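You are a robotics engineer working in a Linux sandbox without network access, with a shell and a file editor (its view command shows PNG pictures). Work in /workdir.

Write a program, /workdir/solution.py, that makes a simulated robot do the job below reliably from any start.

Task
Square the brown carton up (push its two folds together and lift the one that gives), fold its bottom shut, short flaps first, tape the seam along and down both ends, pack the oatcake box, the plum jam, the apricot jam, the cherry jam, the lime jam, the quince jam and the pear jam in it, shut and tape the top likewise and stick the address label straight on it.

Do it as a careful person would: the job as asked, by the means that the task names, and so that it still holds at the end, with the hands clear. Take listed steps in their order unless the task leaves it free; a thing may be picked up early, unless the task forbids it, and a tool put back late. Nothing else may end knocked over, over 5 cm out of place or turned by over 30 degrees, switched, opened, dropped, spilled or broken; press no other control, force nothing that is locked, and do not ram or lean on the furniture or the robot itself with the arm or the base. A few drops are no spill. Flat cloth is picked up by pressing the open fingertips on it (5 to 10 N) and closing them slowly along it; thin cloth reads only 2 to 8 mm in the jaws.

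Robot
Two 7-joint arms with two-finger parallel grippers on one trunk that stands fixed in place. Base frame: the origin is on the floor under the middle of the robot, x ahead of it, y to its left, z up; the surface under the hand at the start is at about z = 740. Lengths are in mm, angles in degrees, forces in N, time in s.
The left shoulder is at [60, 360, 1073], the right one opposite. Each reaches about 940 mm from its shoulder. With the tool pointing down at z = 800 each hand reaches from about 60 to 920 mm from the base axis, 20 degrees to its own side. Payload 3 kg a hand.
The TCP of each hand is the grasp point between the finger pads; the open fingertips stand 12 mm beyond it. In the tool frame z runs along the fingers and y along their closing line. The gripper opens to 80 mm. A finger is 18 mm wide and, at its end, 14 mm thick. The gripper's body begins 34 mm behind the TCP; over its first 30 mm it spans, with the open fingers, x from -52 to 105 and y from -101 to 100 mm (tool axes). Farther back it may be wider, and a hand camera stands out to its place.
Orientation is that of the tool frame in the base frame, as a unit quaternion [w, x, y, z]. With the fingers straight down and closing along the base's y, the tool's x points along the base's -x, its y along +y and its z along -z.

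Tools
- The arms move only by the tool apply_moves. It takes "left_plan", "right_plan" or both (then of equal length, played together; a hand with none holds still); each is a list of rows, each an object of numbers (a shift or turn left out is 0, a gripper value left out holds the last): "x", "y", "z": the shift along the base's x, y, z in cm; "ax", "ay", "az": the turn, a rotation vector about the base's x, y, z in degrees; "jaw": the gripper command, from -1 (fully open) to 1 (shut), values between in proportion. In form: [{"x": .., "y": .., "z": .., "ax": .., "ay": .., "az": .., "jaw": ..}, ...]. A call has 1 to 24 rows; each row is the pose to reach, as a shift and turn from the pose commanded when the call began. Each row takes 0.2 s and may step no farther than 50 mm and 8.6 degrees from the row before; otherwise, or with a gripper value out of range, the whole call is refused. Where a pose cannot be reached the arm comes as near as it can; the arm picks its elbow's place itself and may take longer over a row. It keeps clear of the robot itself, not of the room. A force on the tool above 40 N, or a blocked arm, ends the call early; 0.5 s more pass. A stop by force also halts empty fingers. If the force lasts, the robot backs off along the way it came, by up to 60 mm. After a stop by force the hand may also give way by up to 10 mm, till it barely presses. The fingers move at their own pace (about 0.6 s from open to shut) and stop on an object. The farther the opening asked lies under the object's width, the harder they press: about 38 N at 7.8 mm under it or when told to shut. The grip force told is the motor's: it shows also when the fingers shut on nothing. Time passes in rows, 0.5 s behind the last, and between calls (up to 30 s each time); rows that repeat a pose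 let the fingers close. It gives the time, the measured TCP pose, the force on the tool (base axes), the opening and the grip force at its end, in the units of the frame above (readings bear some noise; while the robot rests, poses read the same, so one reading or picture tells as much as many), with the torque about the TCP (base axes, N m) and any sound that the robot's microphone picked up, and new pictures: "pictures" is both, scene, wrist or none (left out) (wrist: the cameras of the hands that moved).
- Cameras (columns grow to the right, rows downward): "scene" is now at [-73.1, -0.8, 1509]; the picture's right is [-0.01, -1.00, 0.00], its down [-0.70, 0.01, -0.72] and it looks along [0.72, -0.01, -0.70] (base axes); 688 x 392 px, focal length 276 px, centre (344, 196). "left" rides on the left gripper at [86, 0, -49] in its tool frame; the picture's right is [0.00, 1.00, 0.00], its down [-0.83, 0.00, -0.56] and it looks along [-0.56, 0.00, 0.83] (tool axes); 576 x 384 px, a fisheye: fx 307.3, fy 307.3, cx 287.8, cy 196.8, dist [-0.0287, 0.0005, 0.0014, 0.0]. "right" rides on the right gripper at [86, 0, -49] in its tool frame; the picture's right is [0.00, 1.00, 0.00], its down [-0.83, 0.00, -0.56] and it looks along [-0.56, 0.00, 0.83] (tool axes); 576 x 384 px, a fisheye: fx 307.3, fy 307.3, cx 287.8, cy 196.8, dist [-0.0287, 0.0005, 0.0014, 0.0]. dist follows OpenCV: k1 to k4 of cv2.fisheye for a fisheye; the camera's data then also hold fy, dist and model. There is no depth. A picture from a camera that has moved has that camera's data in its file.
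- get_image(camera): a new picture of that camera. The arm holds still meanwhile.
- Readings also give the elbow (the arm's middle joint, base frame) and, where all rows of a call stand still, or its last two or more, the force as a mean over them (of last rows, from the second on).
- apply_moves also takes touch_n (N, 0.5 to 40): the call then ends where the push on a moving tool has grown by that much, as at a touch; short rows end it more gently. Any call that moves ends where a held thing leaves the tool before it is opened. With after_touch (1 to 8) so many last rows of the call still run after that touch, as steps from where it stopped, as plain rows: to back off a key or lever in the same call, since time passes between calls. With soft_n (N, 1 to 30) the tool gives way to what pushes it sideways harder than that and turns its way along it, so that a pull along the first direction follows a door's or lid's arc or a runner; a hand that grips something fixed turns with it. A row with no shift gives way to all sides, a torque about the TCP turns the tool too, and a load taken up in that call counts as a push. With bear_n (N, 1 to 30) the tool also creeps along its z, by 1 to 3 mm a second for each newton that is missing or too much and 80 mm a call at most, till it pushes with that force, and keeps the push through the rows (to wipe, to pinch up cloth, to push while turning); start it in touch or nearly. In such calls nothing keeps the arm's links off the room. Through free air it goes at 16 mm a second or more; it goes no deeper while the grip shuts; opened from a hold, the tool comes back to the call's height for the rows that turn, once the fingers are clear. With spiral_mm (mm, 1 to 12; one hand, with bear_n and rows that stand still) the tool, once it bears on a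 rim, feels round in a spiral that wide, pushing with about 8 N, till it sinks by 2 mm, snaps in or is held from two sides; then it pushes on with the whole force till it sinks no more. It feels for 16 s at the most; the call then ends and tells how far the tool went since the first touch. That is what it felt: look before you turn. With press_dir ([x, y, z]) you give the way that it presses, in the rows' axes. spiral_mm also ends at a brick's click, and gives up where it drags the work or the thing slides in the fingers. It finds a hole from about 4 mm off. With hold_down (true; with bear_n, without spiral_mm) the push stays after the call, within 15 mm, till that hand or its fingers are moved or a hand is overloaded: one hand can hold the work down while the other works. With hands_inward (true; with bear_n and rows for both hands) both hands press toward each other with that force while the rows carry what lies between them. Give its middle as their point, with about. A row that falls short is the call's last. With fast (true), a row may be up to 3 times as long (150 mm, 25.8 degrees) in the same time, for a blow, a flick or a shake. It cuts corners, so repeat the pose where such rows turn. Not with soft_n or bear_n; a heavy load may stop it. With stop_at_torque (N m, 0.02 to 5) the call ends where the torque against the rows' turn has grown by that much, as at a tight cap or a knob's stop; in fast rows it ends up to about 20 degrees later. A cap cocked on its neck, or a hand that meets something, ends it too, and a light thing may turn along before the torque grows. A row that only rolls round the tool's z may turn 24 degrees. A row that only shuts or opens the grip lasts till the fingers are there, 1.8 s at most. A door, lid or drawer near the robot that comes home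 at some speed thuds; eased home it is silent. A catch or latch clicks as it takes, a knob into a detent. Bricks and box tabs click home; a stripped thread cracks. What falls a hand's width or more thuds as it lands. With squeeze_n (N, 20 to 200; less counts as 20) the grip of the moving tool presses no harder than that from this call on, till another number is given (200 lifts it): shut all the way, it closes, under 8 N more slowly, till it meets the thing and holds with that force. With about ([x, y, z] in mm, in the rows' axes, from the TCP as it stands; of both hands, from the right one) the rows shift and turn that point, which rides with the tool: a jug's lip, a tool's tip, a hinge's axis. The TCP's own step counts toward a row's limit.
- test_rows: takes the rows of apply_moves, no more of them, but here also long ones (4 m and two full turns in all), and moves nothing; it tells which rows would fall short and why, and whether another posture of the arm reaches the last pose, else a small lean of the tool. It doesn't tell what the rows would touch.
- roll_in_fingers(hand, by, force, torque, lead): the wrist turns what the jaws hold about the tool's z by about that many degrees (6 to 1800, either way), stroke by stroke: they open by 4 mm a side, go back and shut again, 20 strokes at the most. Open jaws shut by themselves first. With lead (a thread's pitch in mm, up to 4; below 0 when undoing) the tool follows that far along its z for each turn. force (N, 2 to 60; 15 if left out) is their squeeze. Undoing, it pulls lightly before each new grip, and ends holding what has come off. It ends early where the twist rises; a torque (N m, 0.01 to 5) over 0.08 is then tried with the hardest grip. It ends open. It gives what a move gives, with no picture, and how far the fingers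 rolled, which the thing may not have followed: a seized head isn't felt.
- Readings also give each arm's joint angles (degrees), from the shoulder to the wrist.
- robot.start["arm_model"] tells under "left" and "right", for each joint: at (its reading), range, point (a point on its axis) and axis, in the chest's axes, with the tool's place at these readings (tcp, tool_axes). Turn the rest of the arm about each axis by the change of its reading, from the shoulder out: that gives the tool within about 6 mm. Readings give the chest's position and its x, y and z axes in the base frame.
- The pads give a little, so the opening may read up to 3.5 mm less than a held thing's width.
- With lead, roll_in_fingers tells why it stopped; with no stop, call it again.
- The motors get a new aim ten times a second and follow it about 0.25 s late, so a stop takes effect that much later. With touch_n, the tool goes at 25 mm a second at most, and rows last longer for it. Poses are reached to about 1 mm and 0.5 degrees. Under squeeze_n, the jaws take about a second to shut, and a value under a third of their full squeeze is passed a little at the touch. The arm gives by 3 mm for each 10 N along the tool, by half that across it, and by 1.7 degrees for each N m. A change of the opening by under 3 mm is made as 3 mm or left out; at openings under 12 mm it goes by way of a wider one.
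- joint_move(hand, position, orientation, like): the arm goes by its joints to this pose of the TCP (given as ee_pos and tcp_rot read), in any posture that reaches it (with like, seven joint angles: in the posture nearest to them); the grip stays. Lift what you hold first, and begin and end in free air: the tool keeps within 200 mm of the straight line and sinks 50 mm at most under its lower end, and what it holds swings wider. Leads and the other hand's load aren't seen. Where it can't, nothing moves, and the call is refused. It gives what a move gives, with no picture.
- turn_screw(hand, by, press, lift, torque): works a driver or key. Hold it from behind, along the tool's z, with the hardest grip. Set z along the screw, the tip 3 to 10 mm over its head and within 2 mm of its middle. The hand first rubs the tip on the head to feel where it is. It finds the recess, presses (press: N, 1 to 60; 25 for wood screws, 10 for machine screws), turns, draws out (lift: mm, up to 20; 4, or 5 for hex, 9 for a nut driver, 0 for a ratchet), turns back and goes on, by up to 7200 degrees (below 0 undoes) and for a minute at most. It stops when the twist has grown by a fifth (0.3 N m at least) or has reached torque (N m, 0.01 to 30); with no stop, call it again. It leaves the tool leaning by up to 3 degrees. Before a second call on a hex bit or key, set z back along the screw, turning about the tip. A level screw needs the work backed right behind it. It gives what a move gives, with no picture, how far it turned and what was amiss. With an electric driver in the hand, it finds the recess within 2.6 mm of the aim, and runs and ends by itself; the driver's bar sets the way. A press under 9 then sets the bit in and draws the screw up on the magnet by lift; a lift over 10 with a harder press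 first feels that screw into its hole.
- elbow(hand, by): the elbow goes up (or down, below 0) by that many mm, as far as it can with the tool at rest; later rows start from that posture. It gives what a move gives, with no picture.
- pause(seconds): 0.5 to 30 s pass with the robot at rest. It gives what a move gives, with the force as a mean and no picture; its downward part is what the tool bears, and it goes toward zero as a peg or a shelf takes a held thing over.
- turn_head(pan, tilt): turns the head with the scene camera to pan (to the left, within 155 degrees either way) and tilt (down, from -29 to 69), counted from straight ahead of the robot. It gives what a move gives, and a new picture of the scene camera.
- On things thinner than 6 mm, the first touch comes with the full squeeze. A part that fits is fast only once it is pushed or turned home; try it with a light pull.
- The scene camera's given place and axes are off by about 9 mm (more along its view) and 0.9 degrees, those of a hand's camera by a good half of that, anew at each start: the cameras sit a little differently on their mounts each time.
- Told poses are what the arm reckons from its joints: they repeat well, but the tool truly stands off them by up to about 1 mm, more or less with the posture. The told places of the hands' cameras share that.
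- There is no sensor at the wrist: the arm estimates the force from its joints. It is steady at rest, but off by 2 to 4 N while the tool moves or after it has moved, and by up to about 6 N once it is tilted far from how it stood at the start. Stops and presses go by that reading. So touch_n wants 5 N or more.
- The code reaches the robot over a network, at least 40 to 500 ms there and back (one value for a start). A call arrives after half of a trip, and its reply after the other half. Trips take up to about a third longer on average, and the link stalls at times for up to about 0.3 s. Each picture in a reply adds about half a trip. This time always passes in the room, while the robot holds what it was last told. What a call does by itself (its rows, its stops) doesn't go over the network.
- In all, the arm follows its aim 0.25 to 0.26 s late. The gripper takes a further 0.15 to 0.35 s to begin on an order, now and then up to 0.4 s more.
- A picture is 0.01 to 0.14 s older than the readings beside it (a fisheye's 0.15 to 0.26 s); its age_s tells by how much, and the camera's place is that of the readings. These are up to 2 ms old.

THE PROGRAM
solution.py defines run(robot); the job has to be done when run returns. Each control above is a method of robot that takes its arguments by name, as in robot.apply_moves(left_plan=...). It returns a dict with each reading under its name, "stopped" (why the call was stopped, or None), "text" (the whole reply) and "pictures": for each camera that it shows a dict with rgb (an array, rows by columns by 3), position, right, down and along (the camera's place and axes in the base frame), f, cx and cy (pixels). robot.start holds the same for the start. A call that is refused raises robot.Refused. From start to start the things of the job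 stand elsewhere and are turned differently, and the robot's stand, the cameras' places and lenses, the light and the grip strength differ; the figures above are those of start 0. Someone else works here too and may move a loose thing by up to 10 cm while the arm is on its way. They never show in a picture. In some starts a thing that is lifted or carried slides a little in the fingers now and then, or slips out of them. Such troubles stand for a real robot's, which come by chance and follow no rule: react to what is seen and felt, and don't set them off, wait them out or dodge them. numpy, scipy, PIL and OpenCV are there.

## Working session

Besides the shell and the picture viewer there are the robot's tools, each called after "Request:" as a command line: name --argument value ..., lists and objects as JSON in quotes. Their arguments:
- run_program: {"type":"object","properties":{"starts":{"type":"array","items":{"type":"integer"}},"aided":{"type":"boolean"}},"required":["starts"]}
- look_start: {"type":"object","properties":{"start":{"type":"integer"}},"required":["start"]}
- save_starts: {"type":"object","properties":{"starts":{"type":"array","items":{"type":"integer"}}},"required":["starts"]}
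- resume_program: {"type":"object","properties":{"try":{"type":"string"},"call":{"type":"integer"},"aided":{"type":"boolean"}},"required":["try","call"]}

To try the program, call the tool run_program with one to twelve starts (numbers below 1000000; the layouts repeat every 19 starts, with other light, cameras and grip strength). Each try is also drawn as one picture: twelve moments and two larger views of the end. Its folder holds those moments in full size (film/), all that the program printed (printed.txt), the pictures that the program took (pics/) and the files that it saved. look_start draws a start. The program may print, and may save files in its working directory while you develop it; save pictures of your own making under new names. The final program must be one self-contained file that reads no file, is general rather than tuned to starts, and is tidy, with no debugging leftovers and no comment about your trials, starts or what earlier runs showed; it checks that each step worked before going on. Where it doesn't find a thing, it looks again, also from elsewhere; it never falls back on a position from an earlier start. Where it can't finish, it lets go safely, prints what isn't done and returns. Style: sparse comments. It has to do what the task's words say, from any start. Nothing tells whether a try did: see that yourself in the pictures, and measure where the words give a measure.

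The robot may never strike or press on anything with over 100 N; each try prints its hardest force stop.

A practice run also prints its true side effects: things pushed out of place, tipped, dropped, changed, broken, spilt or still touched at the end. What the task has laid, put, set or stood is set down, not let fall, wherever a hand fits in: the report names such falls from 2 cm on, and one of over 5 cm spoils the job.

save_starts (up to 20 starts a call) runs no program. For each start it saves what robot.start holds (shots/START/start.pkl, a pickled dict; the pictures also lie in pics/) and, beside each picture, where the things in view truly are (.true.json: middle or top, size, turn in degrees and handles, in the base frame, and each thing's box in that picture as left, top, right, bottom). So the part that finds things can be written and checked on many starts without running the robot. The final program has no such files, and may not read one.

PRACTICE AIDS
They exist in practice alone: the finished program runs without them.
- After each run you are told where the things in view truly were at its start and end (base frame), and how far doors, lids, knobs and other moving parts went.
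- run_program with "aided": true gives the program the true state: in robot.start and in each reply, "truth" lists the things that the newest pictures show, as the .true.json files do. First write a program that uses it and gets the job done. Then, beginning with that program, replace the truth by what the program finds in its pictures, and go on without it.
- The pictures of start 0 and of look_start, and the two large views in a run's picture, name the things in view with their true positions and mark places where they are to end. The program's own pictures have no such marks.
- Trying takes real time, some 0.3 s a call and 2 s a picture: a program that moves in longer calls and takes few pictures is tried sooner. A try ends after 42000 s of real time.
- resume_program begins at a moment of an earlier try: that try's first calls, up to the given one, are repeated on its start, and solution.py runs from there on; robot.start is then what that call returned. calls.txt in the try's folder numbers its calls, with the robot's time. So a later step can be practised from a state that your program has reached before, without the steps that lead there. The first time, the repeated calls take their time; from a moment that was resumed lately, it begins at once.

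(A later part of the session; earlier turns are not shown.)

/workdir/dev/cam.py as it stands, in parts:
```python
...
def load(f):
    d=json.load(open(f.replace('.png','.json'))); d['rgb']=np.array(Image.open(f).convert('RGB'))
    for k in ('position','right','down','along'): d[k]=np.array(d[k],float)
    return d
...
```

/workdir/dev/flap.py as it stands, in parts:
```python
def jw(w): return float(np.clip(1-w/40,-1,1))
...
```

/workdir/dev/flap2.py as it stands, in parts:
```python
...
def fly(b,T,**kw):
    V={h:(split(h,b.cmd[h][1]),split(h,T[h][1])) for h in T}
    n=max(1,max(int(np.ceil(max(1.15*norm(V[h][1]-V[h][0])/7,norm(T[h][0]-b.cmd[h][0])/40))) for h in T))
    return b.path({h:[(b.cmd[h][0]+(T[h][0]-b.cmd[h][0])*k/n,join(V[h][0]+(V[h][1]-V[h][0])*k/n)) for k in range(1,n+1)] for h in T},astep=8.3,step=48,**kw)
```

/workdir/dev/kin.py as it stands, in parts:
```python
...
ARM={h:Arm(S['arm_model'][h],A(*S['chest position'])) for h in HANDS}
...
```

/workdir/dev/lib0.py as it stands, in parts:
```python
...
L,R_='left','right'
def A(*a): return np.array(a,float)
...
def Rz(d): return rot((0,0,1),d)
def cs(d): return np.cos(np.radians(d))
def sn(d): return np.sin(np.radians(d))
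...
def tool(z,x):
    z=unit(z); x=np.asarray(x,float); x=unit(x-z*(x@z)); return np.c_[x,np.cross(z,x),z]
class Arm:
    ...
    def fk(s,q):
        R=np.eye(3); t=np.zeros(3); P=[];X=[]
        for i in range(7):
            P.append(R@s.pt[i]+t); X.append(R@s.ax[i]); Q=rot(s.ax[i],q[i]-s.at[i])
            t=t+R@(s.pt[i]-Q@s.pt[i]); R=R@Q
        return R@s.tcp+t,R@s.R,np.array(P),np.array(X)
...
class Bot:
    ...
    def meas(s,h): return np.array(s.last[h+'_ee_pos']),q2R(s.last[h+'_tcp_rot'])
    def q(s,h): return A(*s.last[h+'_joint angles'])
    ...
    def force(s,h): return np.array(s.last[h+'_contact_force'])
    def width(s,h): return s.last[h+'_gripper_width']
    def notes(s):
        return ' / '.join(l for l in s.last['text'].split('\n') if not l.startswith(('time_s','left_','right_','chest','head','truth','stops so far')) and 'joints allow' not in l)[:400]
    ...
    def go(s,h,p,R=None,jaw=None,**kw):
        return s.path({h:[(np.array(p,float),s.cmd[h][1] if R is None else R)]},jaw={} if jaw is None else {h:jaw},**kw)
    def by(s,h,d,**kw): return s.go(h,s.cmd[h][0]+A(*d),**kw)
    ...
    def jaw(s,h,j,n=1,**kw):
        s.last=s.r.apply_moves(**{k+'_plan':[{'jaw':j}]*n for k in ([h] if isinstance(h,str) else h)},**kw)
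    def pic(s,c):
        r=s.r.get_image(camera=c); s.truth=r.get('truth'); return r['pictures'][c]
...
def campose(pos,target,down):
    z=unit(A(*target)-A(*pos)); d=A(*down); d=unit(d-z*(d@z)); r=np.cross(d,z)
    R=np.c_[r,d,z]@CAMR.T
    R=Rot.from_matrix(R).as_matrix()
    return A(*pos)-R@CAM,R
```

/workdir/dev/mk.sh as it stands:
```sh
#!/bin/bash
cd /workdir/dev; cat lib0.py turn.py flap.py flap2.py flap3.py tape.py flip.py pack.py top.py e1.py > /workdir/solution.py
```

```bash
cd /workdir; cat dev/tape.py dev/flip.py dev/pack.py dev/top.py
```

```text
def hold(b,c,zp,y=60):
    R=crossR(1)
    def at(al,r):
        x=87-r*sn(al)+2*cs(al); z=zp+r*cs(al)+2*sn(al)
        return A(c[0],c[1]+y,z)-R@A(9,0,12),R,2*x
    W=[at(al,67) for al in range(45,91,5)]
    b.go(L,W[0][0]+A(0,0,40),R,jaw=-1); b.go(L,W[0][0]+A(0,0,8))
    p,R,w=W[-1]; rows(b,{L:W+[(p-A(0,0,2),R,w),(p-A(0,0,4),R,w)]},hold=2)
GUN0=tool((1,0,0),(0,0,1)); ROLLER=A(-183,-31,0)
def gun(p,rho): R=Rx(rho)@GUN0; return A(*p)-R@ROLLER,R
def fetch(b,hp,yaw):
    R=Rz(yaw)@DOWN; p=A(*hp)+50*A(cs(yaw),sn(yaw),0)
    fly(b,{R_:(p+A(-30,0,170),R)},jaw={R_:-.4}); b.go(R_,p+A(0,0,50)); b.go(R_,p,step=15)
    b.jaw(R_,1,n=2,squeeze_n=200); b.show('grip')
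    b.by(R_,(0,0,40),step=10); b.by(R_,(-60,0,160)); b.show('lifted')
def flipgrip(c,a,half,t,sg=1):
    # a: 0 = cameras down, 180 = cameras up; t: pitch of the tool in its own frame (+ = wrist toward the camera's side)
    out=[]
    for s in (1,-1):
        R=Ry(sg*(a-180))@tool((0,-s*cs(t),-sn(t)),(0,0,1))
        k=9*np.sign(t)
        out+=[c+Ry(sg*(a-180))@A(0,s*half,k)-R@A(k,0,12),R]
    return out
def putgun(b,hp,yaw):
    R=Rz(yaw)@DOWN; p=A(*hp)+50*A(cs(yaw),sn(yaw),0)
    b.jm(R_,p+A(-60,0,200),R,like=(7,20,4,100,0,60,12)); b.go(R_,p+A(0,0,50)); b.go(R_,p+A(0,0,12),step=15); b.go(R_,p,step=3,hold=2); b.show('down')
    b.jaw(R_,-.4); b.by(R_,(0,0,50),step=20); b.by(R_,(-80,0,150))
def flip(b,c,to):
    def G(c,a,half,t):
        g=flipgrip(A(*c),a,half,t); return {L:(g[0],g[1]),R_:(g[2],g[3])}
    def run(P,**kw): b.path({h:[p[h] for p in P] for h in S},**kw)
    x,y=c
    fly(b,G((x,y,1040),180,200,25),jaw={L:-.8,R_:-.8})
    run([G((x,y,1040),a,200,t) for a,t in ((135,10),(90,0),(45,-6),(0,-12))])
    run([G((x,y,960),0,145,-12),G((x,y,864),0,140,-12)],step=30); b.show('around')
    run([G((x,y,864),0,126,-12)],step=5); b.show('near')
    run([G((x,y,864),0,115,-12)],step=3,hold=2); b.show('grip')
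    run([G((x,y,920),0,115,-12)],step=12); b.show('up')
    run([G((x,y,920),a,115,t) for a,t in ((20,-6),(40,-.01),(60,-.01),(90,-.01))],astep=6); b.show('90'); b.tr()
    run([G((*to,920),a,115,t) for a,t in ((120,.01),(140,.01),(160,8),(180,18))],astep=6); b.show('180'); b.tr()
    run([G((*to,820),180,115,20)],step=20); run([G((*to,805),180,115,20)],step=4,hold=2); b.show('down')
    run([G((*to,805),180,135,20)],step=4); run([G((*to,830),180,160,20),G((*to,1000),180,200,30)]); state(b,'off')
def inner(piv,d,phi,r,R,side,w):
    # finger on the inner face; d points outward, phi counts outward
    return touch(piv,d,phi,r,R,side,w)
def spread(b,c,zs,short=115,lng=45):
    P={}
    for h,s in S.items():
        R=crossR(s,8); piv=A(c[0],c[1]+s*122,zs)
        P[h]=[touch(piv,A(0,s,0),f,np.interp(f,(0,30,90),(68,66,62)),R) for f in np.linspace(0,short,18)]
    fly(b,{h:(P[h][0][0]+A(0,-s*12,110),P[h][0][1]) for h,s in S.items()},jaw={L:-.5,R_:-.5})
    b.path({h:[(P[h][0][0]+A(0,-s*12,0),P[h][0][1])] for h,s in S.items()},step=25)
    b.path(P,step=12,hold=1); state(b,'short')
    b.path({h:[P[h][i] for i in (15,13,11,9,7)]+[(P[h][7][0]+A(0,0,90),P[h][0][1])] for h,s in S.items()},step=25); state(b,'rest')
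    w=30
    for h,s in S.items():
        R=crossR(s); piv=A(c[0]+s*87,c[1]+s*6,zs+4); side=np.sign(R[0,1])*s
        P[h]=[touch(piv,A(s,0,0),f,68,R,side,w) for f in np.linspace(0,lng,10)]
    fly(b,{h:(P[h][0][0]+A(-s*10,s*30,80),P[h][0][1]) for h,s in S.items()},jaw={h:jw(w) for h in S})
    b.path({h:[(P[h][0][0]+A(-s*10,0,0),P[h][0][1])] for h,s in S.items()},step=20)
    b.path(P,step=8,hold=1); state(b,'long')
    b.path({h:[P[h][i] for i in (6,3,0)]+[(P[h][0][0]+A(0,s*30,80),P[h][0][1]),(P[h][0][0]+A(0,s*220,140),P[h][0][1])] for h,s in S.items()},step=25); state(b,'rest')
def put(b,h,src,yaw0,top,c,xo,yo,yaw,pitch,tilt,floor,height,open_w,half):
    R0=Rz(yaw0)@Ry(pitch)@DOWN; p=A(src[0],src[1],top-3)
    fly(b,{h:(A(p[0],p[1],1020),R0)},jaw={h:-1}); b.go(h,p+A(0,0,30)); b.go(h,p,step=15)
    b.jaw(h,1,n=2,squeeze_n=20); w=b.width(h)
    b.go(h,p+A(0,0,30),step=15); b.go(h,A(p[0],p[1],1030))
    T=Rx(tilt); R=T@Rz(yaw)@Ry(pitch)@DOWN
    q=A(c[0]+xo,c[1]+yo,floor+half*abs(sn(tilt)))+T@A(0,0,height-3)
    fly(b,{h:(A(q[0],q[1],1030),R)}); b.go(h,q+A(0,0,60)); b.go(h,q+A(0,0,12),step=16,hold=2); f=b.force(h)
    b.go(h,q+A(0,0,1),step=4,hold=2); print('w',w,'F',f,b.force(h),b.q(h).round())
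    b.jaw(h,jw(w+7),n=2); b.by(h,(0,0,30),step=12); b.go(h,A(q[0],q[1],1030)); b.by(h,(0,S[h]*200,0))
    b.pic('scene')
def pack(b):
    c=seam(b); T={t['name']:t for t in b.truth}
    t=T['oatcake box']; y=(t['yaw']+90)%180-90
    put(b,L,t['centre'],y,800,c,28,0,0,0,0,744,60,0,20); state(b,'oat')
    for h,names in ((L,('plum','apricot','cherry')),(R_,('lime','quince','pear'))):
        s=S[h]
        for n,(xo,yaw,pitch) in zip(names,((55,0,-12),(-55,-s*180,-12),(0,0,12))):
            c=seam(b); t={t['name']:t for t in b.truth}[n+' jam']
            put(b,h,t['centre'],0,804,c,xo,s*76,yaw,pitch,s*10,748,64,0,25)
    state(b,'done'); b.by(L,(0,-150,40)); b.pic('left')
def shorts2(b,c,zp,first,last):
    P={}
    for h,s in S.items():
        R=sideR(s); piv=A(c[0]+10,c[1]+s*122,zp); d=A(0,-s,0)
        P[h]=[touch(piv,d,f,np.interp(f,(0,45,90,135),(58,52,36,28)),R,-s,80) for f in np.linspace(0,last,16)]
        p0=P[h][0][0]
        P[h]=[(p0+A(0,s*(85*sn(-f)+5*min(1,-f/20)),85*(cs(f)-1)),R) for f in np.arange(first,0,8)]+P[h]
    fly(b,{h:(P[h][0][0]+A(0,s*30,130),P[h][0][1]) for h,s in S.items()},jaw={L:-1,R_:-1})
    b.path({h:[(P[h][0][0]+A(0,s*15,0),P[h][0][1])] for h,s in S.items()})
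    b.path(P,step=12,hold=1); state(b,last)
    b.path({h:[P[h][i] for i in (-2,-4,-6,-8)]+[(P[h][-8][0]+A(0,s*40,110),P[h][0][1])] for h,s in S.items()},step=25); state(b,'rest')
def shut4(b,zp,first):
    c=seam(b); shorts2(b,c,zp,first,105); c=seam(b)
    E={L:End(b,L,-1,c,zp),R_:End(b,R_,1,c,zp)}
    P={h:E[h].short() for h in S}
    fly(b,{h:(P[h][0][0]+A(0,s*60,140),P[h][0][1]) for h,s in S.items()},jaw={L:-1,R_:-1})
    b.path({h:[(P[h][0][0]+A(0,s*20,0),P[h][0][1])] for h,s in S.items()})
    b.path(P,step=8,hold=2); state(b,'short')
    W={h:E[h].pinch() for h in S}
    rows(b,W,hold=2); state(b,'pinch')
    rows(b,{h:W[h][-2:-15:-2] for h in S},hold=2); state(b,'back'); b.sync()
    b.path({h:[(b.cmd[h][0]+A(0,0,22),b.cmd[h][1])] for h,s in S.items()},step=6); state(b,'up')
    b.path({h:[(b.cmd[h][0]+A(0,s*45,5),b.cmd[h][1]),(b.cmd[h][0]+A(0,s*90,90),b.cmd[h][1])] for h,s in S.items()},step=15); state(b,'out')
    c=seam(b); longs(b,c,zp+4,(90,),f0=0)
    b.path({h:[(b.cmd[h][0]+A(s*8,0,22),b.cmd[h][1]),(b.cmd[h][0]+A(s*28,0,50),b.cmd[h][1]),(b.cmd[h][0]+A(s*30,s*20,80),b.cmd[h][1])] for h,s in S.items()},step=10)
    b.by(R_,(0,-150,60)); state(b,'free'); c=seam(b)
    hold(b,c,zp+4,70); state(b,'held')
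def rep(b,tag,pics=()):
    p,R=b.meas(R_); print(tag,'roller',p+R@ROLLER,'F',b.force(R_),'w',b.width(R_),'L',b.force(L),b.q(R_).round())
def tape(b,top):
    c=seam(b); fetch(b,(745,-404,769),10)
    G=lambda y,z,r:gun((c[0],c[1]+y,top+z),r)
    b.go(R_,A(640,-300,1100))
    b.jm(R_,*G(-160,70,5),like=(61,4,-42,139,-156,53,-4)); rep(b,'ready')
    b.go(R_,*G(-160,-55,8)); b.go(R_,*G(-142,-55,8),step=8,hold=2); rep(b,'near')
    b.go(R_,*G(-132,-55,8),step=3,hold=2); rep(b,'wall')
    b.go(R_,*G(-132,-6,8),step=8)
    b.path({R_:[G(-135,4,8),G(-134,11,8),G(-128,15,8),G(-114,15,8),G(-112,11.5,8)]},step=4,hold=2); rep(b,'round')
    b.go(R_,*G(-10,11.5,8),step=8,hold=2); rep(b,-10)
    b.by(L,(0,0,12),step=4); b.path({L:[(b.cmd[L][0]+A(0,30,40),crossR(1)),(A(630,260,top+150),crossR(1,20)),(A(600,400,top+300),crossR(1,10))]},jaw={L:-1})
    b.path({R_:[G(30,11,-25),G(100,10,-66),G(118,10,-66)]},step=8,astep=4,hold=2); rep(b,118)
    R=crossR(1,10); p=A(c[0],c[1]-45,top)-R@A(9,0,12)
    b.go(L,A(646,10,top+300),R); b.go(L,p+A(0,0,200)); b.go(L,p+A(0,0,20),step=25); b.go(L,p-A(0,0,6),step=5,hold=2); rep(b,'held')
    b.path({R_:[G(124+12*sn(a),12*cs(a),-66) for a in (0,20,45,70,90)]+[G(130,-6,-66)]},step=4,hold=2); rep(b,'round')
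    b.go(R_,*G(130,-57,-66),step=6,hold=2); rep(b,'down')
    b.go(R_,*G(130,-57,-36),astep=3,hold=2); rep(b,'cut')
    b.go(R_,*G(170,-57,-45),step=8)
    b.by(L,(0,0,120)); b.go(L,A(640,0,top+300)); b.go(L,A(600,430,top+320))
    b.go(R_,*G(170,100,-30)); b.go(R_,*G(-250,100,0)); state(b,'away')
    putgun(b,(745,-404,769),10); b.tr('gun')
```

View /workdir/start0/pics/000_scene.png

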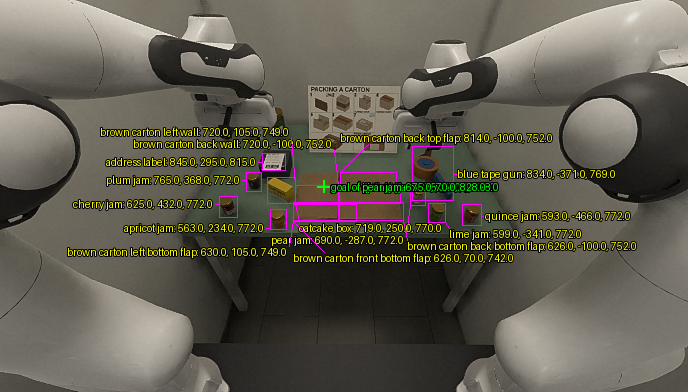

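```bash
cd /workdir; cat dev/sheet.py dev/kin.py dev/cam.py dev/last.sh; ls runs/061_start0 runs/061_start0/pics | head -30; python3 -c "
import json
for t in json.load(open('shots/0/pics/000_scene.true.json')) if isinstance(json.load(open('shots/0/pics/000_scene.true.json')),list) else json.load(open('shots/0/pics/000_scene.true.json')).values(): print(t)
" | cut -c1-400; ls shots/0/pics
```

```text
import sys
from PIL import Image,ImageDraw
# sheet.py cols scale files...
cols=int(sys.argv[1]); sc=float(sys.argv[2]); ims=[]
for f in sys.argv[3:]:
    f,*c=f.split('@'); f=sorted(__import__('glob').glob(f))[-1]; a=Image.open(f).convert('RGB')
    if c: a=a.crop(tuple(map(int,c[0].split(','))))
    a=a.resize((int(a.width*sc),int(a.height*sc)),Image.LANCZOS); ImageDraw.Draw(a).text((3,3),f.split('/')[-1],fill=(255,255,0)); ims.append(a)
w=max(a.width for a in ims);h=max(a.height for a in ims)
W=Image.new('RGB',(w*min(cols,len(ims)),h*((len(ims)+cols-1)//cols)))
for i,a in enumerate(ims): W.paste(a,((i%cols)*w,(i//cols)*h))
W.save('/workdir/v/a.png')
from lib0 import *
import pickle
S=pickle.load(open('/workdir/shots/0/start.pkl','rb'))
ARM={h:Arm(S['arm_model'][h],A(*S['chest position'])) for h in HANDS}
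Q0={h:A(*S[h+'_joint angles']) for h in HANDS}
def follow(h,q,poses,verbose=True,**k):
    a=ARM[h]; p0,R0=a.fk(q)[:2]; worst=0
    for p,R in poses:
        w=rv(R@R0.T); n=int(max(norm(p-p0)/40,norm(w)/8))+1; e=0
        for i in range(1,n+1):
            q,e1=a.ik(p0+(p-p0)*i/n,Rot.from_rotvec(np.radians(w)*i/n).as_matrix()@R0,q,it=12,**k); e=max(e,e1)
        P=a.fk(q)[2]; worst=max(worst,e)
        if verbose: print(h[0],q.round(),'err %.0f slack %.0f'%(e,a.slack(q)),'elbow',P[3].round(),'wrist',P[5].round())
        p0,R0=p,R
    return q,worst
import numpy as np, cv2, json
from PIL import Image
def load(f):
    d=json.load(open(f.replace('.png','.json'))); d['rgb']=np.array(Image.open(f).convert('RGB'))
    for k in ('position','right','down','along'): d[k]=np.array(d[k],float)
    return d
def proj(c,P):
    Q=(np.asarray(P,float)-c['position'])@np.c_[c['right'],c['down'],c['along']]
    if c.get('model')=='fisheye':
        r=np.hypot(Q[...,0],Q[...,1])+1e-9; t=np.arctan2(r,Q[...,2]); k=c['dist']
        s=t*(1+k[0]*t**2+k[1]*t**4+k[2]*t**6+k[3]*t**8)/r
    else: s=1/np.maximum(Q[...,2],1e-6)
    return np.stack([c['cx']+c['f']*s*Q[...,0],c['cy']+c.get('fy',c['f'])*s*Q[...,1]],-1)
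def ray(c,uv):
    uv=np.asarray(uv,float); x=(uv[...,0]-c['cx'])/c['f']; y=(uv[...,1]-c['cy'])/c.get('fy',c['f']); z=np.ones_like(x)
    if c.get('model')=='fisheye':
        d=np.hypot(x,y)+1e-9; t=d.copy(); k=c['dist']
        for _ in range(8): t=d/(1+k[0]*t**2+k[1]*t**4+k[2]*t**6+k[3]*t**8)
        x,y,z=x*np.sin(t)/d,y*np.sin(t)/d,np.cos(t)
    v=np.stack([x,y,z],-1)@np.array([c['right'],c['down'],c['along']]); return v/np.linalg.norm(v,axis=-1,keepdims=True)
def onz(c,uv,z):
    v=ray(c,uv); return c['position']+v*((z-c['position'][2])/v[...,2])[...,None]
def ortho(c,o,u,v,w,h,s=1,grid=0):
    a,b=np.meshgrid(np.arange(int(w*s))/s,np.arange(int(h*s))/s)
    P=np.array(o,float)+a[...,None]*np.array(u,float)+b[...,None]*np.array(v,float)
    m=proj(c,P).astype(np.float32); im=cv2.remap(c['rgb'],m[...,0],m[...,1],cv2.INTER_CUBIC)
    if grid:
        iu=int(np.argmax(np.abs(u))); iv=int(np.argmax(np.abs(v)))
        for k in range(0,int(w),grid):
            im[:,int(k*s)]=im[:,int(k*s)]//2+100; cv2.putText(im,str(int(o[iu]+k*u[iu])),(int(k*s)+1,10),0,.35,(255,255,0))
        for k in range(0,int(h),grid):
            im[int(k*s)]=im[int(k*s)]//2+100; cv2.putText(im,str(int(o[iv]+k*v[iv])),(0,int(k*s)+10),0,.35,(255,255,0))
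    return im
def save(im,f='/workdir/v/a.png'): Image.fromarray(im).save(f)
def gam(im,g=.6): return (255*(im/255.)**g).astype(np.uint8)
#!/bin/bash
ls -d /workdir/runs/* | tail -1
runs/061_start0:
calls.txt
film
film.png
pics
printed.txt
solution.py

runs/061_start0/pics:
543_right.json
543_right.png
546_right.json
546_right.png
548_right.json
548_right.png
0.0
[{'name': 'oatcake box', 'centre': [719.0, 250.0, 770.0], 'size': [100.0, 40.0, 60.0], 'yaw': 57.0, 'tilt': 0, 'foot_top_z': [740.0, 800.0], 'box': [267, 177, 295, 203]}, {'name': 'brown carton inside', 'top': [675.0, 70.0, 828.0], 'size': [228.0, 158.0], 'yaw': -90.0}, {'name': 'plum jam', 'centre': [765.0, 368.0, 772.0], 'size': [50.0, 50.0, 64.0], 'yaw': 77.0, 'tilt': 0, 'foot_top_z': [740.0, 8
000_left.json
000_left.png
000_left.true.json
000_right.json
000_right.png
000_right.true.json
000_scene.json
000_scene.png
000_scene.true.json
```

```bash
cd /workdir; cat runs/061_start0/printed.txt | cut -c1-300; python3 dev/sheet.py 2 1.3 runs/061_start0/pics/543_right.png runs/061_start0/pics/548_right.png shots/0/pics/000_left.png
```

```text
  note: left hand out of reach, approached as far as the arm can: row 1 (row 1: joint 6 at its end (1 is at the shoulder); short by 31.0 mm and 0.0 degrees)
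  off left [-11.1   0.6 125.7] 0.6 [ 25.   33.2 -20.5 124.3   0.8 -32.6 -77. ]
  note: left hand out of reach, approached as far as the arm can: row 2 (row 2: joint 6 at its end (1 is at the shoulder); short by 4.0 mm and 0.0 degrees)
  off left [-45.6   0.6 121.5] 0.2 [ 26.1  35.5 -22.4 122.8  -1.  -32.9 -74.2]
at [752.4 295.6 936.5] F [ 0.7  1.  -0.1] T [-0.13, 0.12, -0.05] w 25.9 [[845.0, 295.0, 815.0], -90.0, 0, [814.0, 816.0]] [ 26.  36. -22. 123.  -1. -33. -74.] left hand out of reach, approached as far as the arm can: row 2 (row 2: joint 6 at its end (1 is at the shoulder); short by 4.0 mm and 0.0 de
12 [752.5 294.5 935.9] F [ 0.8  1.3 -0.2] T [-0.17, 0.2, -0.03] w 12.2 [[845.0, 295.0, 815.0], -90.0, 0, [814.0, 816.0]] [ 26.  36. -22. 123.  -1. -33. -74.] 
shut [752.5 294.5 935.9] F [ 0.8  1.2 -0.3] T [-0.17, 0.2, 0.0] w 0.0 [[845.0, 295.0, 815.0], -90.0, 0, [814.0, 816.0]] [ 26.  36. -22. 123.  -1. -33. -74.] 
  note: left hand out of reach, approached as far as the arm can: row 4 (row 4: joint 6 at its end (1 is at the shoulder); short by 4.0 mm and 0.0 degrees)
  off left [-26.2   0.1  62.9] 0.5 [ 25.5  37.2 -21.9 121.2  -1.3 -32.5 -73.6]
Traceback (most recent call last):
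  File "solution.py", line 440, in run
    b.go(L,p+A(0,0,15),step=4,hold=1); lab(b,'15')
    ~~~~^^^^^^^^^^^^^^^^^^^^^^^^^^^^^
  File "solution.py", line 103, in go
    return s.path({h:[(np.array(p,float),s.cmd[h][1] if R is None else R)]},jaw={} if jaw is None else {h:jaw},**kw)
           ~~~~~~^^^^^^^^^^^^^^^^^^^^^^^^^^^^^^^^^^^^^^^^^^^^^^^^^^^^^^^^^^^^^^^^^^^^^^^^^^^^^^^^^^^^^^^^^^^^^^^^^^^
  File "solution.py", line 88, in path
    s.last=s.r.apply_moves(**args,**k2)
           ~~~~~~~~~~~~~~~^^^^^^^^^^^^^
Refused: row 1 steps farther than a row can; nothing moved
```

View /workdir/v/a.png

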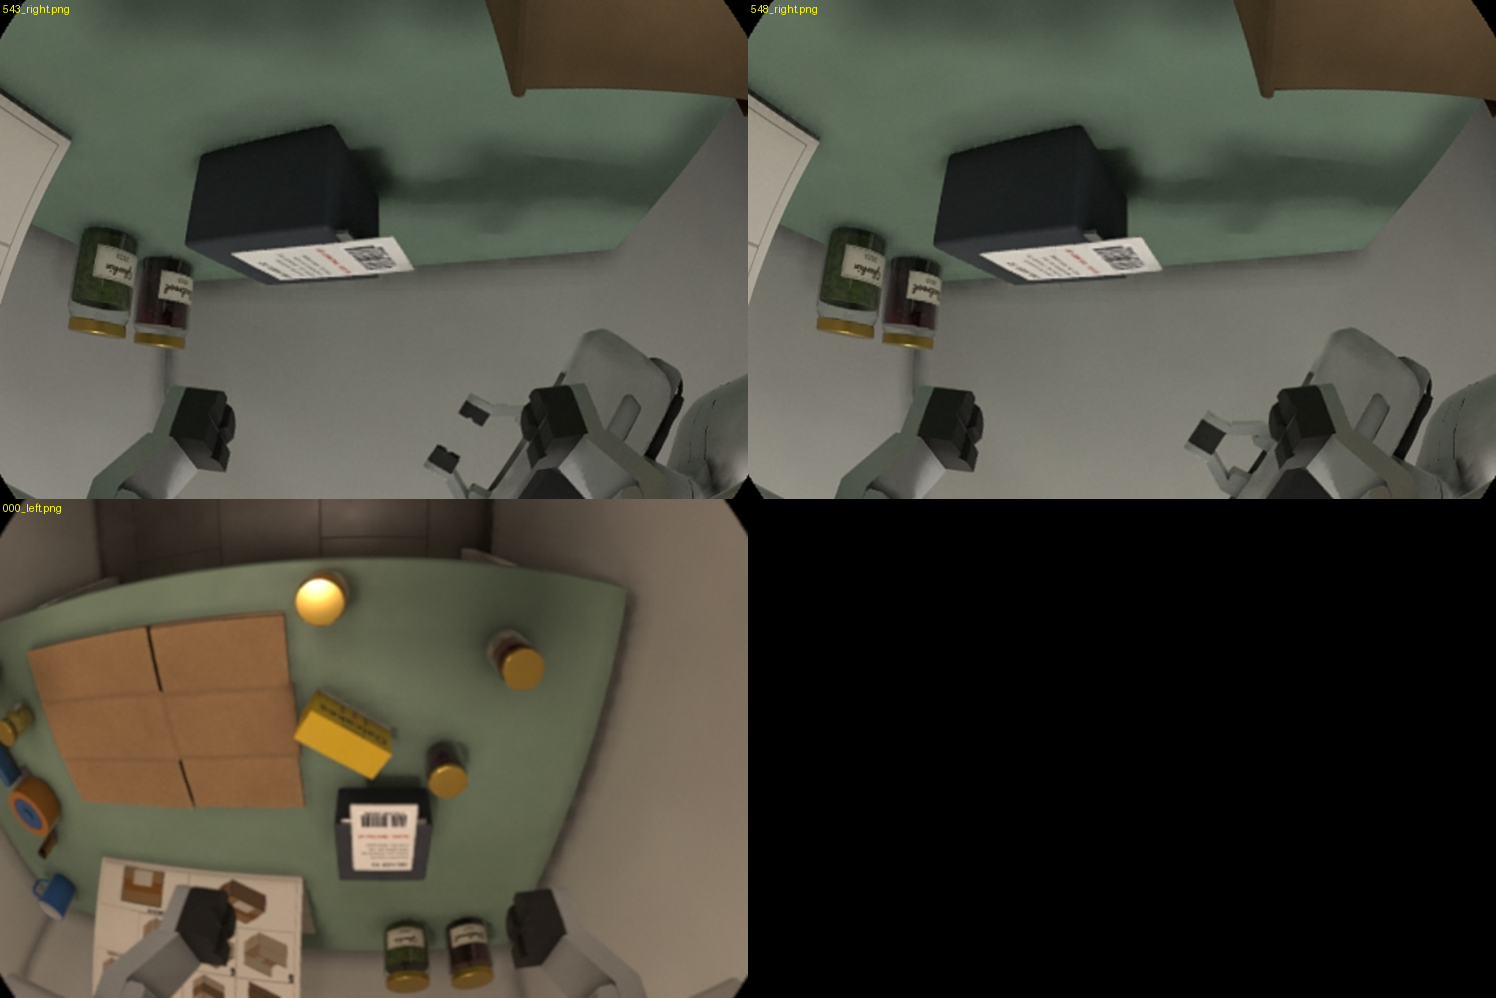

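```bash
cd /workdir; cat > dev/e1.py <<'E'
def lab(b,tag):
    b.pic('right'); t=[t for t in b.truth if t['name']=='address label']
    print(tag,b.meas(L)[0],'F',b.force(L),'w',b.width(L),t and [t[0][k] for k in ('centre','yaw','tilt','foot_top_z')],b.q(L).round(),b.notes())
def labR(p,yaw=0): return Rz(yaw)@tool((cs(p),0,-sn(p)),(0,1,0))
def run(robot):
    b=Bot(robot); b.by(L,(0,0,120))
    fly(b,{R_:campose((770,60,870),(810,295,825),(0,0,1))})
    R=labR(45); p=A(796,295,815)
    fly(b,{L:(p-R[:,2]*60+A(0,0,100),R)},jaw={L:jw(30)}); b.go(L,p+A(-40,0,5)); b.go(L,p,step=8,hold=1); lab(b,'at')
    b.jaw(L,jw(12),n=2); lab(b,'12')
    b.jaw(L,1,n=2,squeeze_n=20); lab(b,'shut')
    b.go(L,p+A(0,0,15),step=4,hold=1); lab(b,'15')
    b.go(L,p+A(-20,0,60),step=8,hold=1); lab(b,'60')
    b.go(L,p+A(-40,0,130),step=15,hold=1); lab(b,'130')
E
dev/mk.sh
```

```text
(no output)
```

Request:
resume_program --try "059_start0" --call 455 --aided true

```text
start 0: the program ran to its end; ended at 847 s after 16 calls; force stops 0; side effects: parcel label is still touched; picture: runs/062_start0/film.png
truly, at the start (base frame, mm): oatcake box middle [719.0, 250.0, 770.0], turned 57.0 degrees; brown carton inside top [675.0, 70.0, 828.0], turned -90.0 degrees; plum jam middle [765.0, 368.0, 772.0], turned 77.0 degrees; apricot jam middle [563.0, 234.0, 772.0], turned 22.0 degrees; cherry jam middle [625.0, 432.0, 772.0], turned -41.0 degrees; lime jam middle [599.0, -341.0, 772.0], turned 100.0 degrees; quince jam middle [593.0, -466.0, 772.0], turned -20.0 degrees; pear jam middle [690.0, -287.0, 772.0], turned -75.0 degrees; address label middle [845.0, 295.0, 815.0], turned -90.0 degrees; brown carton back bottom flap middle [626.0, -100.0, 752.0], turned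 to 0.0 degrees (shut 90.0, open 0.0); brown carton back wall middle [720.0, -100.0, 752.0], turned to 178.0 degrees (shut 90.0, open 0.0); brown carton back top flap middle [814.0, -100.0, 752.0], turned to 0.0 degrees (shut 90.0, open 0.0); blue tape gun middle [834.0, -371.0, 769.0], turned 10.0 degrees; brown carton left bottom flap middle [630.0, 105.0, 749.0], turned to 0.0 degrees (shut 90.0, open 0.0); brown carton left wall middle [720.0, 105.0, 749.0], turned to 2.0 degrees (shut 90.0, open 0.0); brown carton front bottom flap middle [626.0, 70.0, 742.0], turned to 0.0 degrees (shut 90.0, open 0.0)
truly, at the end (base frame, mm): brown carton middle [726.0, -15.0, 792.0], turned -92.0 degrees; address label middle [788.0, 295.0, 901.0], turned -90.0 degrees; brown carton left top flap middle [641.0, 66.0, 839.0], turned to 89.7 degrees (shut 90.0, open 0.0); brown carton left wall middle [642.0, 109.0, 792.0], turned to 89.9 degrees (shut 90.0, open 0.0); brown carton front top flap middle [682.0, -13.0, 843.0], turned to 90.0 degrees (shut 90.0, open 0.0); label feeder middle [871.0, 295.0, 777.0], turned -90.0 degrees; brown carton back top flap middle [595.0, -11.0, 843.0], turned to 90.0 degrees (shut 90.0, open 0.0); brown carton right top flap middle [637.0, -91.0, 839.0], turned to 89.7 degrees (shut 90.0, open 0.0); brown carton back wall middle [552.0, -10.0, 792.0], turned to 90.1 degrees (shut 90.0, open 0.0); carton leaflet middle [1109.0, -45.0, 873.0], turned -90.0 degrees; gherkin jar middle [1180.0, 345.0, 805.0], turned -85.0 degrees
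truly, parts that move: brown carton back bottom flap turns from 90 (shut) to 0 (open) degrees: 0 at the start, 0 to 0 on the way, 0 at the end; brown carton back wall turns from 90 (shut) to 0 (open) degrees: 178 at the start, 90.1 to 178 on the way, 90.1 at the end; brown carton back top flap turns from 90 (shut) to 0 (open) degrees: 0 at the start, 0 to 90 on the way, 90 at the end; brown carton left bottom flap turns from 90 (shut) to 0 (open) degrees: 0 at the start, 0 to 0 on the way, 0 at the end; brown carton left wall turns from 90 (shut) to 0 (open) degrees: 2 at the start, 2 to 89.9 on the way, 89.9 at the end; brown carton front bottom flap turns from 90 (shut) to 0 (open) degrees: 0 at the start, 0 to 0 on the way, 0 at the end; brown carton right top flap turns from 90 (shut) to 0 (open) degrees: 89.7 at the start, 89.7 to 89.7 on the way, 89.7 at the end; brown carton left top flap turns from 90 (shut) to 0 (open) degrees: 89.7 at the start, 89.7 to 89.7 on the way, 89.7 at the end
at [795.6 296.  815.8] F [1.4 1.  0.8] w 29.8 [[845.0, 295.0, 815.0], -90.0, 0, [814.0, 816.0]] [ 16.  51. -14. 105. -10. -20. -68.] 
12 [795.1 296.1 825.7] F [-0.3  1.8  4.8] w 9.3 [[845.0, 295.0, 820.0], -90.0, 0, [815.0, 825.0]] [ 17.  50. -15. 106.  -9. -21. -68.] stopped in row 2 (left hand): the held thing left the tool; the commanded pose is now the measured one
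shut [795.4 295.9 828.7] F [-2.   2.1 10.8] w 6.7 [[846.0, 295.0, 822.0], -90.0, 0, [815.0, 829.0]] [ 17.  50. -15. 106.  -9. -22. -68.] 
  off left [-0.3  1.   8.2] 1.3 [ 16.6  48.  -15.  107.  -10.1 -20.3 -68.1]
15 [795.7 296.  838.2] F [2.8 3.4 3.6] w 0.3 [[835.0, 295.0, 841.0], -90.0, 44, [815.0, 866.0]] [ 17.  48. -15. 107. -10. -20. -68.] 
60 [775.8 295.5 873.7] F [2.  1.6 0.1] w 0.3 [[821.0, 295.0, 846.0], -90.0, 33, [815.0, 876.0]] [ 18.  41. -16. 114. -11. -20. -68.] 
130 [755.7 295.5 943.9] F [2.6 1.3 0.4] w 0.3 [[788.0, 295.0, 901.0], -90.0, 55, [856.0, 947.0]] [ 20.  29. -18. 121. -12. -14. -69.]
```

```bash
cd /workdir; ls runs/062_start0/pics; python3 dev/sheet.py 3 1.5 $(for f in runs/062_start0/pics/*right.png; do echo "$f@120,60,480,330"; done)
```

```text
544_right.json
544_right.png
546_right.json
546_right.png
548_right.json
548_right.png
550_right.json
550_right.png
552_right.json
552_right.png
554_right.json
554_right.png
```

View /workdir/v/a.png

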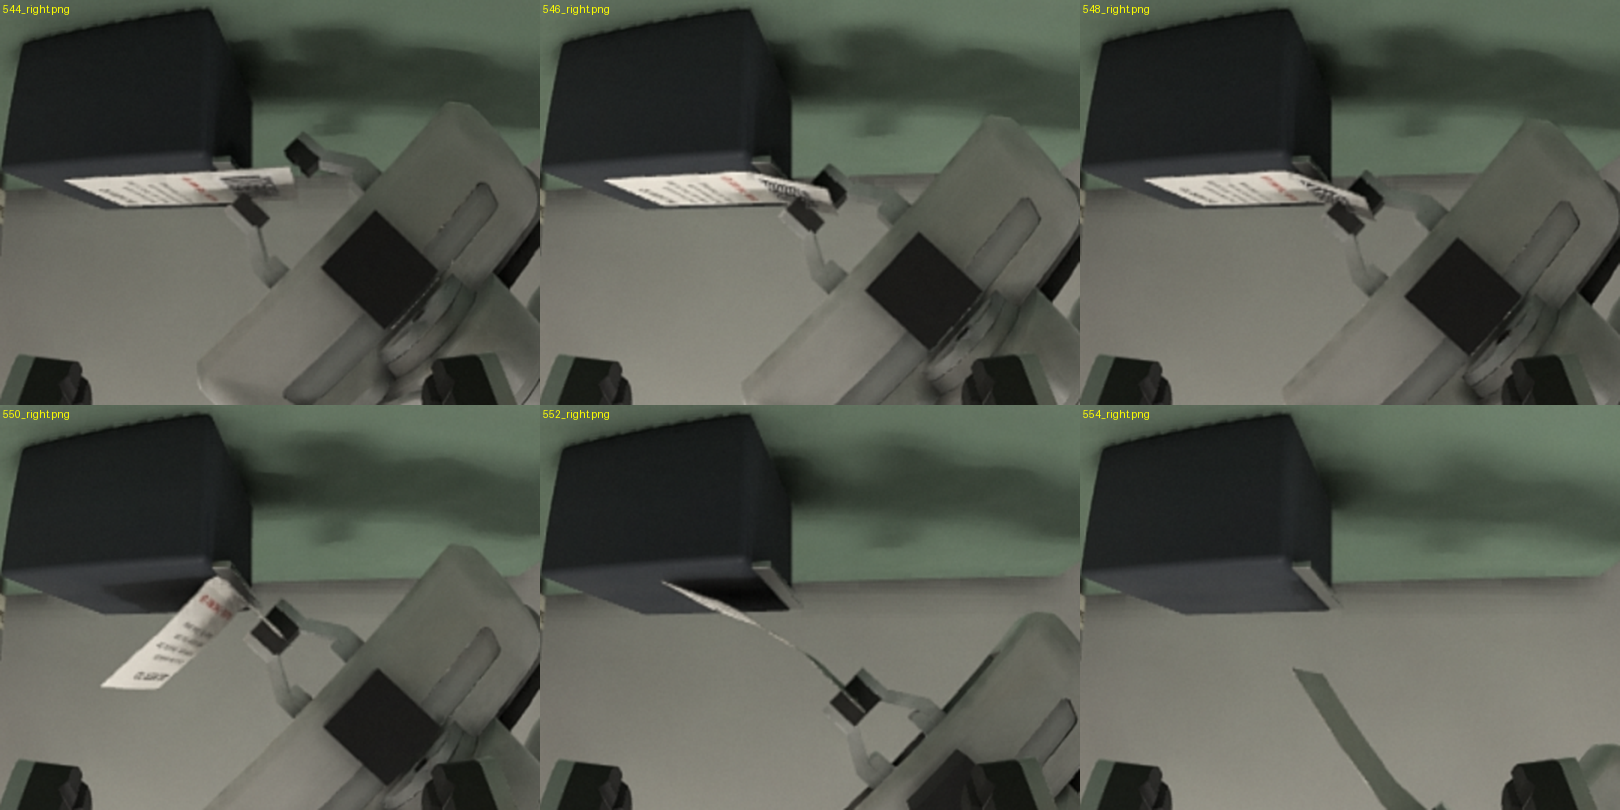

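```bash
cd /workdir; cat > dev/e1.py <<'E'
def lab(b,tag):
    b.pic('right'); t=[t for t in b.truth if t['name']=='address label']
    print(tag,b.meas(L)[0],'F',b.force(L),'w',b.width(L),t and [t[0][k] for k in ('centre','yaw','tilt','foot_top_z')],b.q(L).round(),b.notes())
def labR(p,yaw=0): return Rz(yaw)@tool((cs(p),0,-sn(p)),(0,1,0))
def run(robot):
    b=Bot(robot); b.by(L,(0,0,120))
    fly(b,{R_:campose((770,60,900),(810,295,825),(0,0,1))})
    R=labR(45); p=A(798.5,295,828)
    fly(b,{L:(p-R[:,2]*60+A(0,0,100),R)},jaw={L:jw(40)}); b.go(L,p+A(-40,0,0)); b.go(L,p,step=8,hold=1); lab(b,'at')
    b.jaw(L,1,n=2,squeeze_n=20); lab(b,'shut')
    b.go(L,p+A(-10,0,10),step=4,hold=1); lab(b,'10')
    b.go(L,p+A(-40,0,130),step=15,hold=1); lab(b,'130')
    fly(b,{R_:campose((760,-200,900),(680,40,860),(0,0,1))})
    R=labR(45,-92); e=A(680,-25,845); u=A(cs(88),sn(88),0)
    fly(b,{L:(e+u*65+A(0,0,130),R)}); lab(b,'over')
    for d,z in ((65,92),(72,80),(88,55),(100,32),(104,21)):
        b.go(L,e+u*d+A(0,0,z),step=5,hold=1); lab(b,z)
    b.jaw(L,jw(12),n=2); lab(b,'open')
    b.by(L,u*30,step=5,hold=1); lab(b,'back')
    b.by(L,(0,30,60),step=15,hold=1); lab(b,'away')
E
dev/mk.sh
```

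```text
(no output)
```

Request:
resume_program --try "059_start0" --call 455 --aided true

```text
start 0: the program ran to its end; ended at 869 s after 31 calls; force stops 0; side effects: none; picture: runs/063_start0/film.png
truly, at the start (base frame, mm): oatcake box middle [719.0, 250.0, 770.0], turned 57.0 degrees; brown carton inside top [675.0, 70.0, 828.0], turned -90.0 degrees; plum jam middle [765.0, 368.0, 772.0], turned 77.0 degrees; apricot jam middle [563.0, 234.0, 772.0], turned 22.0 degrees; cherry jam middle [625.0, 432.0, 772.0], turned -41.0 degrees; lime jam middle [599.0, -341.0, 772.0], turned 100.0 degrees; quince jam middle [593.0, -466.0, 772.0], turned -20.0 degrees; pear jam middle [690.0, -287.0, 772.0], turned -75.0 degrees; address label middle [845.0, 295.0, 815.0], turned -90.0 degrees; brown carton back bottom flap middle [626.0, -100.0, 752.0], turned to 0.0 degrees (shut 90.0, open 0.0); brown carton back wall middle [720.0, -100.0, 752.0], turned to 178.0 degrees (shut 90.0, open 0.0); brown carton back top flap middle [814.0, -100.0, 752.0], turned to 0.0 degrees (shut 90.0, open 0.0); blue tape gun middle [834.0, -371.0, 769.0], turned 10.0 degrees; brown carton left bottom flap middle [630.0, 105.0, 749.0], turned to 0.0 degrees (shut 90.0, open 0.0); brown carton left wall middle [720.0, 105.0, 749.0], turned to 2.0 degrees (shut 90.0, open 0.0); brown carton front bottom flap middle [626.0, 70.0, 742.0], turned to 0.0 degrees (shut 90.0, open 0.0)
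truly, at the end (base frame, mm): brown carton middle [726.0, -11.0, 792.0], turned -91.0 degrees; address label middle [680.0, 24.0, 845.0], turned 178.0 degrees; brown carton left top flap middle [640.0, 69.0, 839.0], turned to 89.7 degrees (shut 90.0, open 0.0); brown carton left wall middle [641.0, 112.0, 792.0], turned to 89.9 degrees (shut 90.0, open 0.0); brown carton front top flap middle [682.0, -11.0, 843.0], turned to 90.0 degrees (shut 90.0, open 0.0); brown carton right top flap middle [637.0, -88.0, 839.0], turned to 89.7 degrees (shut 90.0, open 0.0); brown carton back top flap middle [595.0, -9.0, 843.0], turned to 90.0 degrees (shut 90.0, open 0.0); brown carton right wall middle [636.0, -132.0, 792.0], turned to 89.9 degrees (shut 90.0, open 0.0); brown carton back wall middle [552.0, -8.0, 792.0], turned to 90.1 degrees (shut 90.0, open 0.0); label feeder middle [871.0, 295.0, 777.0], turned -90.0 degrees; blue tape gun middle [834.0, -371.0, 769.0], turned 10.0 degrees; carton leaflet middle [1109.0, -45.0, 873.0], turned -90.0 degrees
truly, parts that move: brown carton back bottom flap turns from 90 (shut) to 0 (open) degrees: 0 at the start, 0 to 0 on the way, 0 at the end; brown carton back wall turns from 90 (shut) to 0 (open) degrees: 178 at the start, 90.1 to 178 on the way, 90.1 at the end; brown carton back top flap turns from 90 (shut) to 0 (open) degrees: 0 at the start, 0 to 90 on the way, 90 at the end; brown carton left bottom flap turns from 90 (shut) to 0 (open) degrees: 0 at the start, 0 to 0 on the way, 0 at the end; brown carton left wall turns from 90 (shut) to 0 (open) degrees: 2 at the start, 2 to 89.9 on the way, 89.9 at the end; brown carton front bottom flap turns from 90 (shut) to 0 (open) degrees: 0 at the start, 0 to 0 on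 the way, 0 at the end; brown carton right top flap turns from 90 (shut) to 0 (open) degrees: 89.7 at the start, 89.7 to 89.7 on the way, 89.7 at the end; brown carton left top flap turns from 90 (shut) to 0 (open) degrees: 89.7 at the start, 89.7 to 89.7 on the way, 89.7 at the end
s far as the arm can: row 11 (row 11: the arm is stretched; short by 7.0 mm and 0.0 degrees)
  off right [-3.  -5.8  1.1] 0.5 [ 23.4  79.5  29.4  25.6   2.9  53.4 -58.8]
at [798.1 296.3 828.1] F [0.8 1.4 0.5] w 39.7 [[845.0, 295.0, 815.0], -90.0, 0, [814.0, 816.0]] [ 16.  49. -14. 106. -11. -19. -68.] 
shut [799.2 296.1 834.2] F [0.5 2.2 9.1] w 3.2 [[855.0, 295.0, 823.0], -90.0, 0, [815.0, 831.0]] [ 16.  49. -15. 106. -10. -19. -68.] 
10 [790.5 296.1 843.4] F [3.5 1.6 5.5] w 0.3 [[837.0, 295.0, 840.0], -91.0, 43, [815.0, 865.0]] [ 17.  46. -15. 108. -11. -20. -68.] 
130 [758.5 296.  958.2] F [ 0.8  2.  -0.8] w 0.0 [[797.0, 295.0, 909.0], -90.0, 55, [864.0, 954.0]] [ 19.  27. -16. 120. -14. -11. -68.] 
over [681.7  41.3 975.8] F [ 1.8  0.9 -1.7] w 0.0 [[680.0, 2.0, 925.0], 178.0, 56, [880.0, 971.0]] [ -38.   59.   71.  103.  -17.   38. -157.] 
92 [681.9  40.9 937.6] F [ 2.7  0.6 -1.6] w 0.0 [[680.0, 0.0, 889.0], 178.0, 52, [845.0, 933.0]] [ -36.   62.   68.  104.  -18.   35. -158.] 
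80 [682.1  47.8 925.6] F [ 1.9 -0.6 -1.8] w 0.0 [[680.0, 0.0, 883.0], 178.0, 43, [845.0, 921.0]] [ -37.   63.   67.  104.  -18.   34. -159.] 
55 [682.9  64.  900.5] F [ 1.3 -0.5 -0.9] w 0.0 [[680.0, 10.0, 870.0], 178.0, 26, [845.0, 896.0]] [ -38.   64.   66.  104.  -19.   33. -161.] 
32 [682.9  74.  878.2] F [ 2.2 -3.3 -2. ] w 0.0 [[680.0, 18.0, 859.0], 178.0, 0, [845.0, 873.0]] [ -38.   66.   64.  105.  -18.   32. -164.] 
21 [682.9  80.  868.5] F [-1.2  1.4  1.2] w 1.6 [[680.0, 21.0, 854.0], 178.0, 2, [845.0, 863.0]] [ -38.   66.   63.  105.  -18.   32. -164.] 
open [682.8  79.6 869.4] F [ 2.7  0.3 -2.9] w 12.5 [[680.0, 23.0, 852.0], 178.0, 2, [845.0, 860.0]] [ -38.   66.   63.  105.  -18.   32. -164.] 
  note: the left forearm leant on something, up to 39 N / hardest press of base, trunk or arm so far: 39 N
back [682.4 104.1 866.5] F [ 2.6  0.9 -2.3] w 12.5 [[680.0, 24.0, 845.0], 178.0, 0, [845.0, 845.0]] [ -41.   66.   64.  106.  -19.   34. -166.] the left forearm leant on something, up to 39 N / hardest press of base, trunk or arm so far: 39 N
  note: the left forearm leant on something, up to 44 N / hardest press of base, trunk or arm so far: 43 N / stopped in row 1 (left hand): the arm was blocked (forearm on something outside); the commanded pose is now the measured one
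STOP t 868.5 | l [681.  102.9 867.7] F[ 1.7  0.5 -2.2] w12.5 | r [ 729.5 -110.4  928.8] F[ 0.6  1.2 -0.9] w80.0
   T: C [726, -11, 792] y-91 t90 ftf=90.0 ktf=90.0 kw=90.1 ltf=89.7 lw=89.9 rtf=89.7 rw=89.9
```

```bash
cd /workdir; ls runs/063_start0/pics | grep png | tr '\n' ' '; python3 dev/sheet.py 4 1.1 $(for f in runs/063_start0/pics/*right.png; do echo "$f@120,30,480,300"; done); cd dev; python3 -c "
from kin import *
print(ARM[L].fk(A(-41,66,64,106,-19,34,-166))[2])"
```

```text
544_right.png 546_right.png 548_right.png 550_right.png 553_right.png 555_right.png 557_right.png 559_right.png 561_right.png 563_right.png 566_right.png 568_right.png 570_scene.png [[  59.9  360.  1073.1]
 [  59.9  360.  1073.1]
 [ 277.7  549.4 1201.6]
 [ 337.5  503.1 1168.6]
 [ 603.   267.2 1000.9]
 [ 603.   267.2 1000.9]
 [ 683.5  172.9  939.3]]
```

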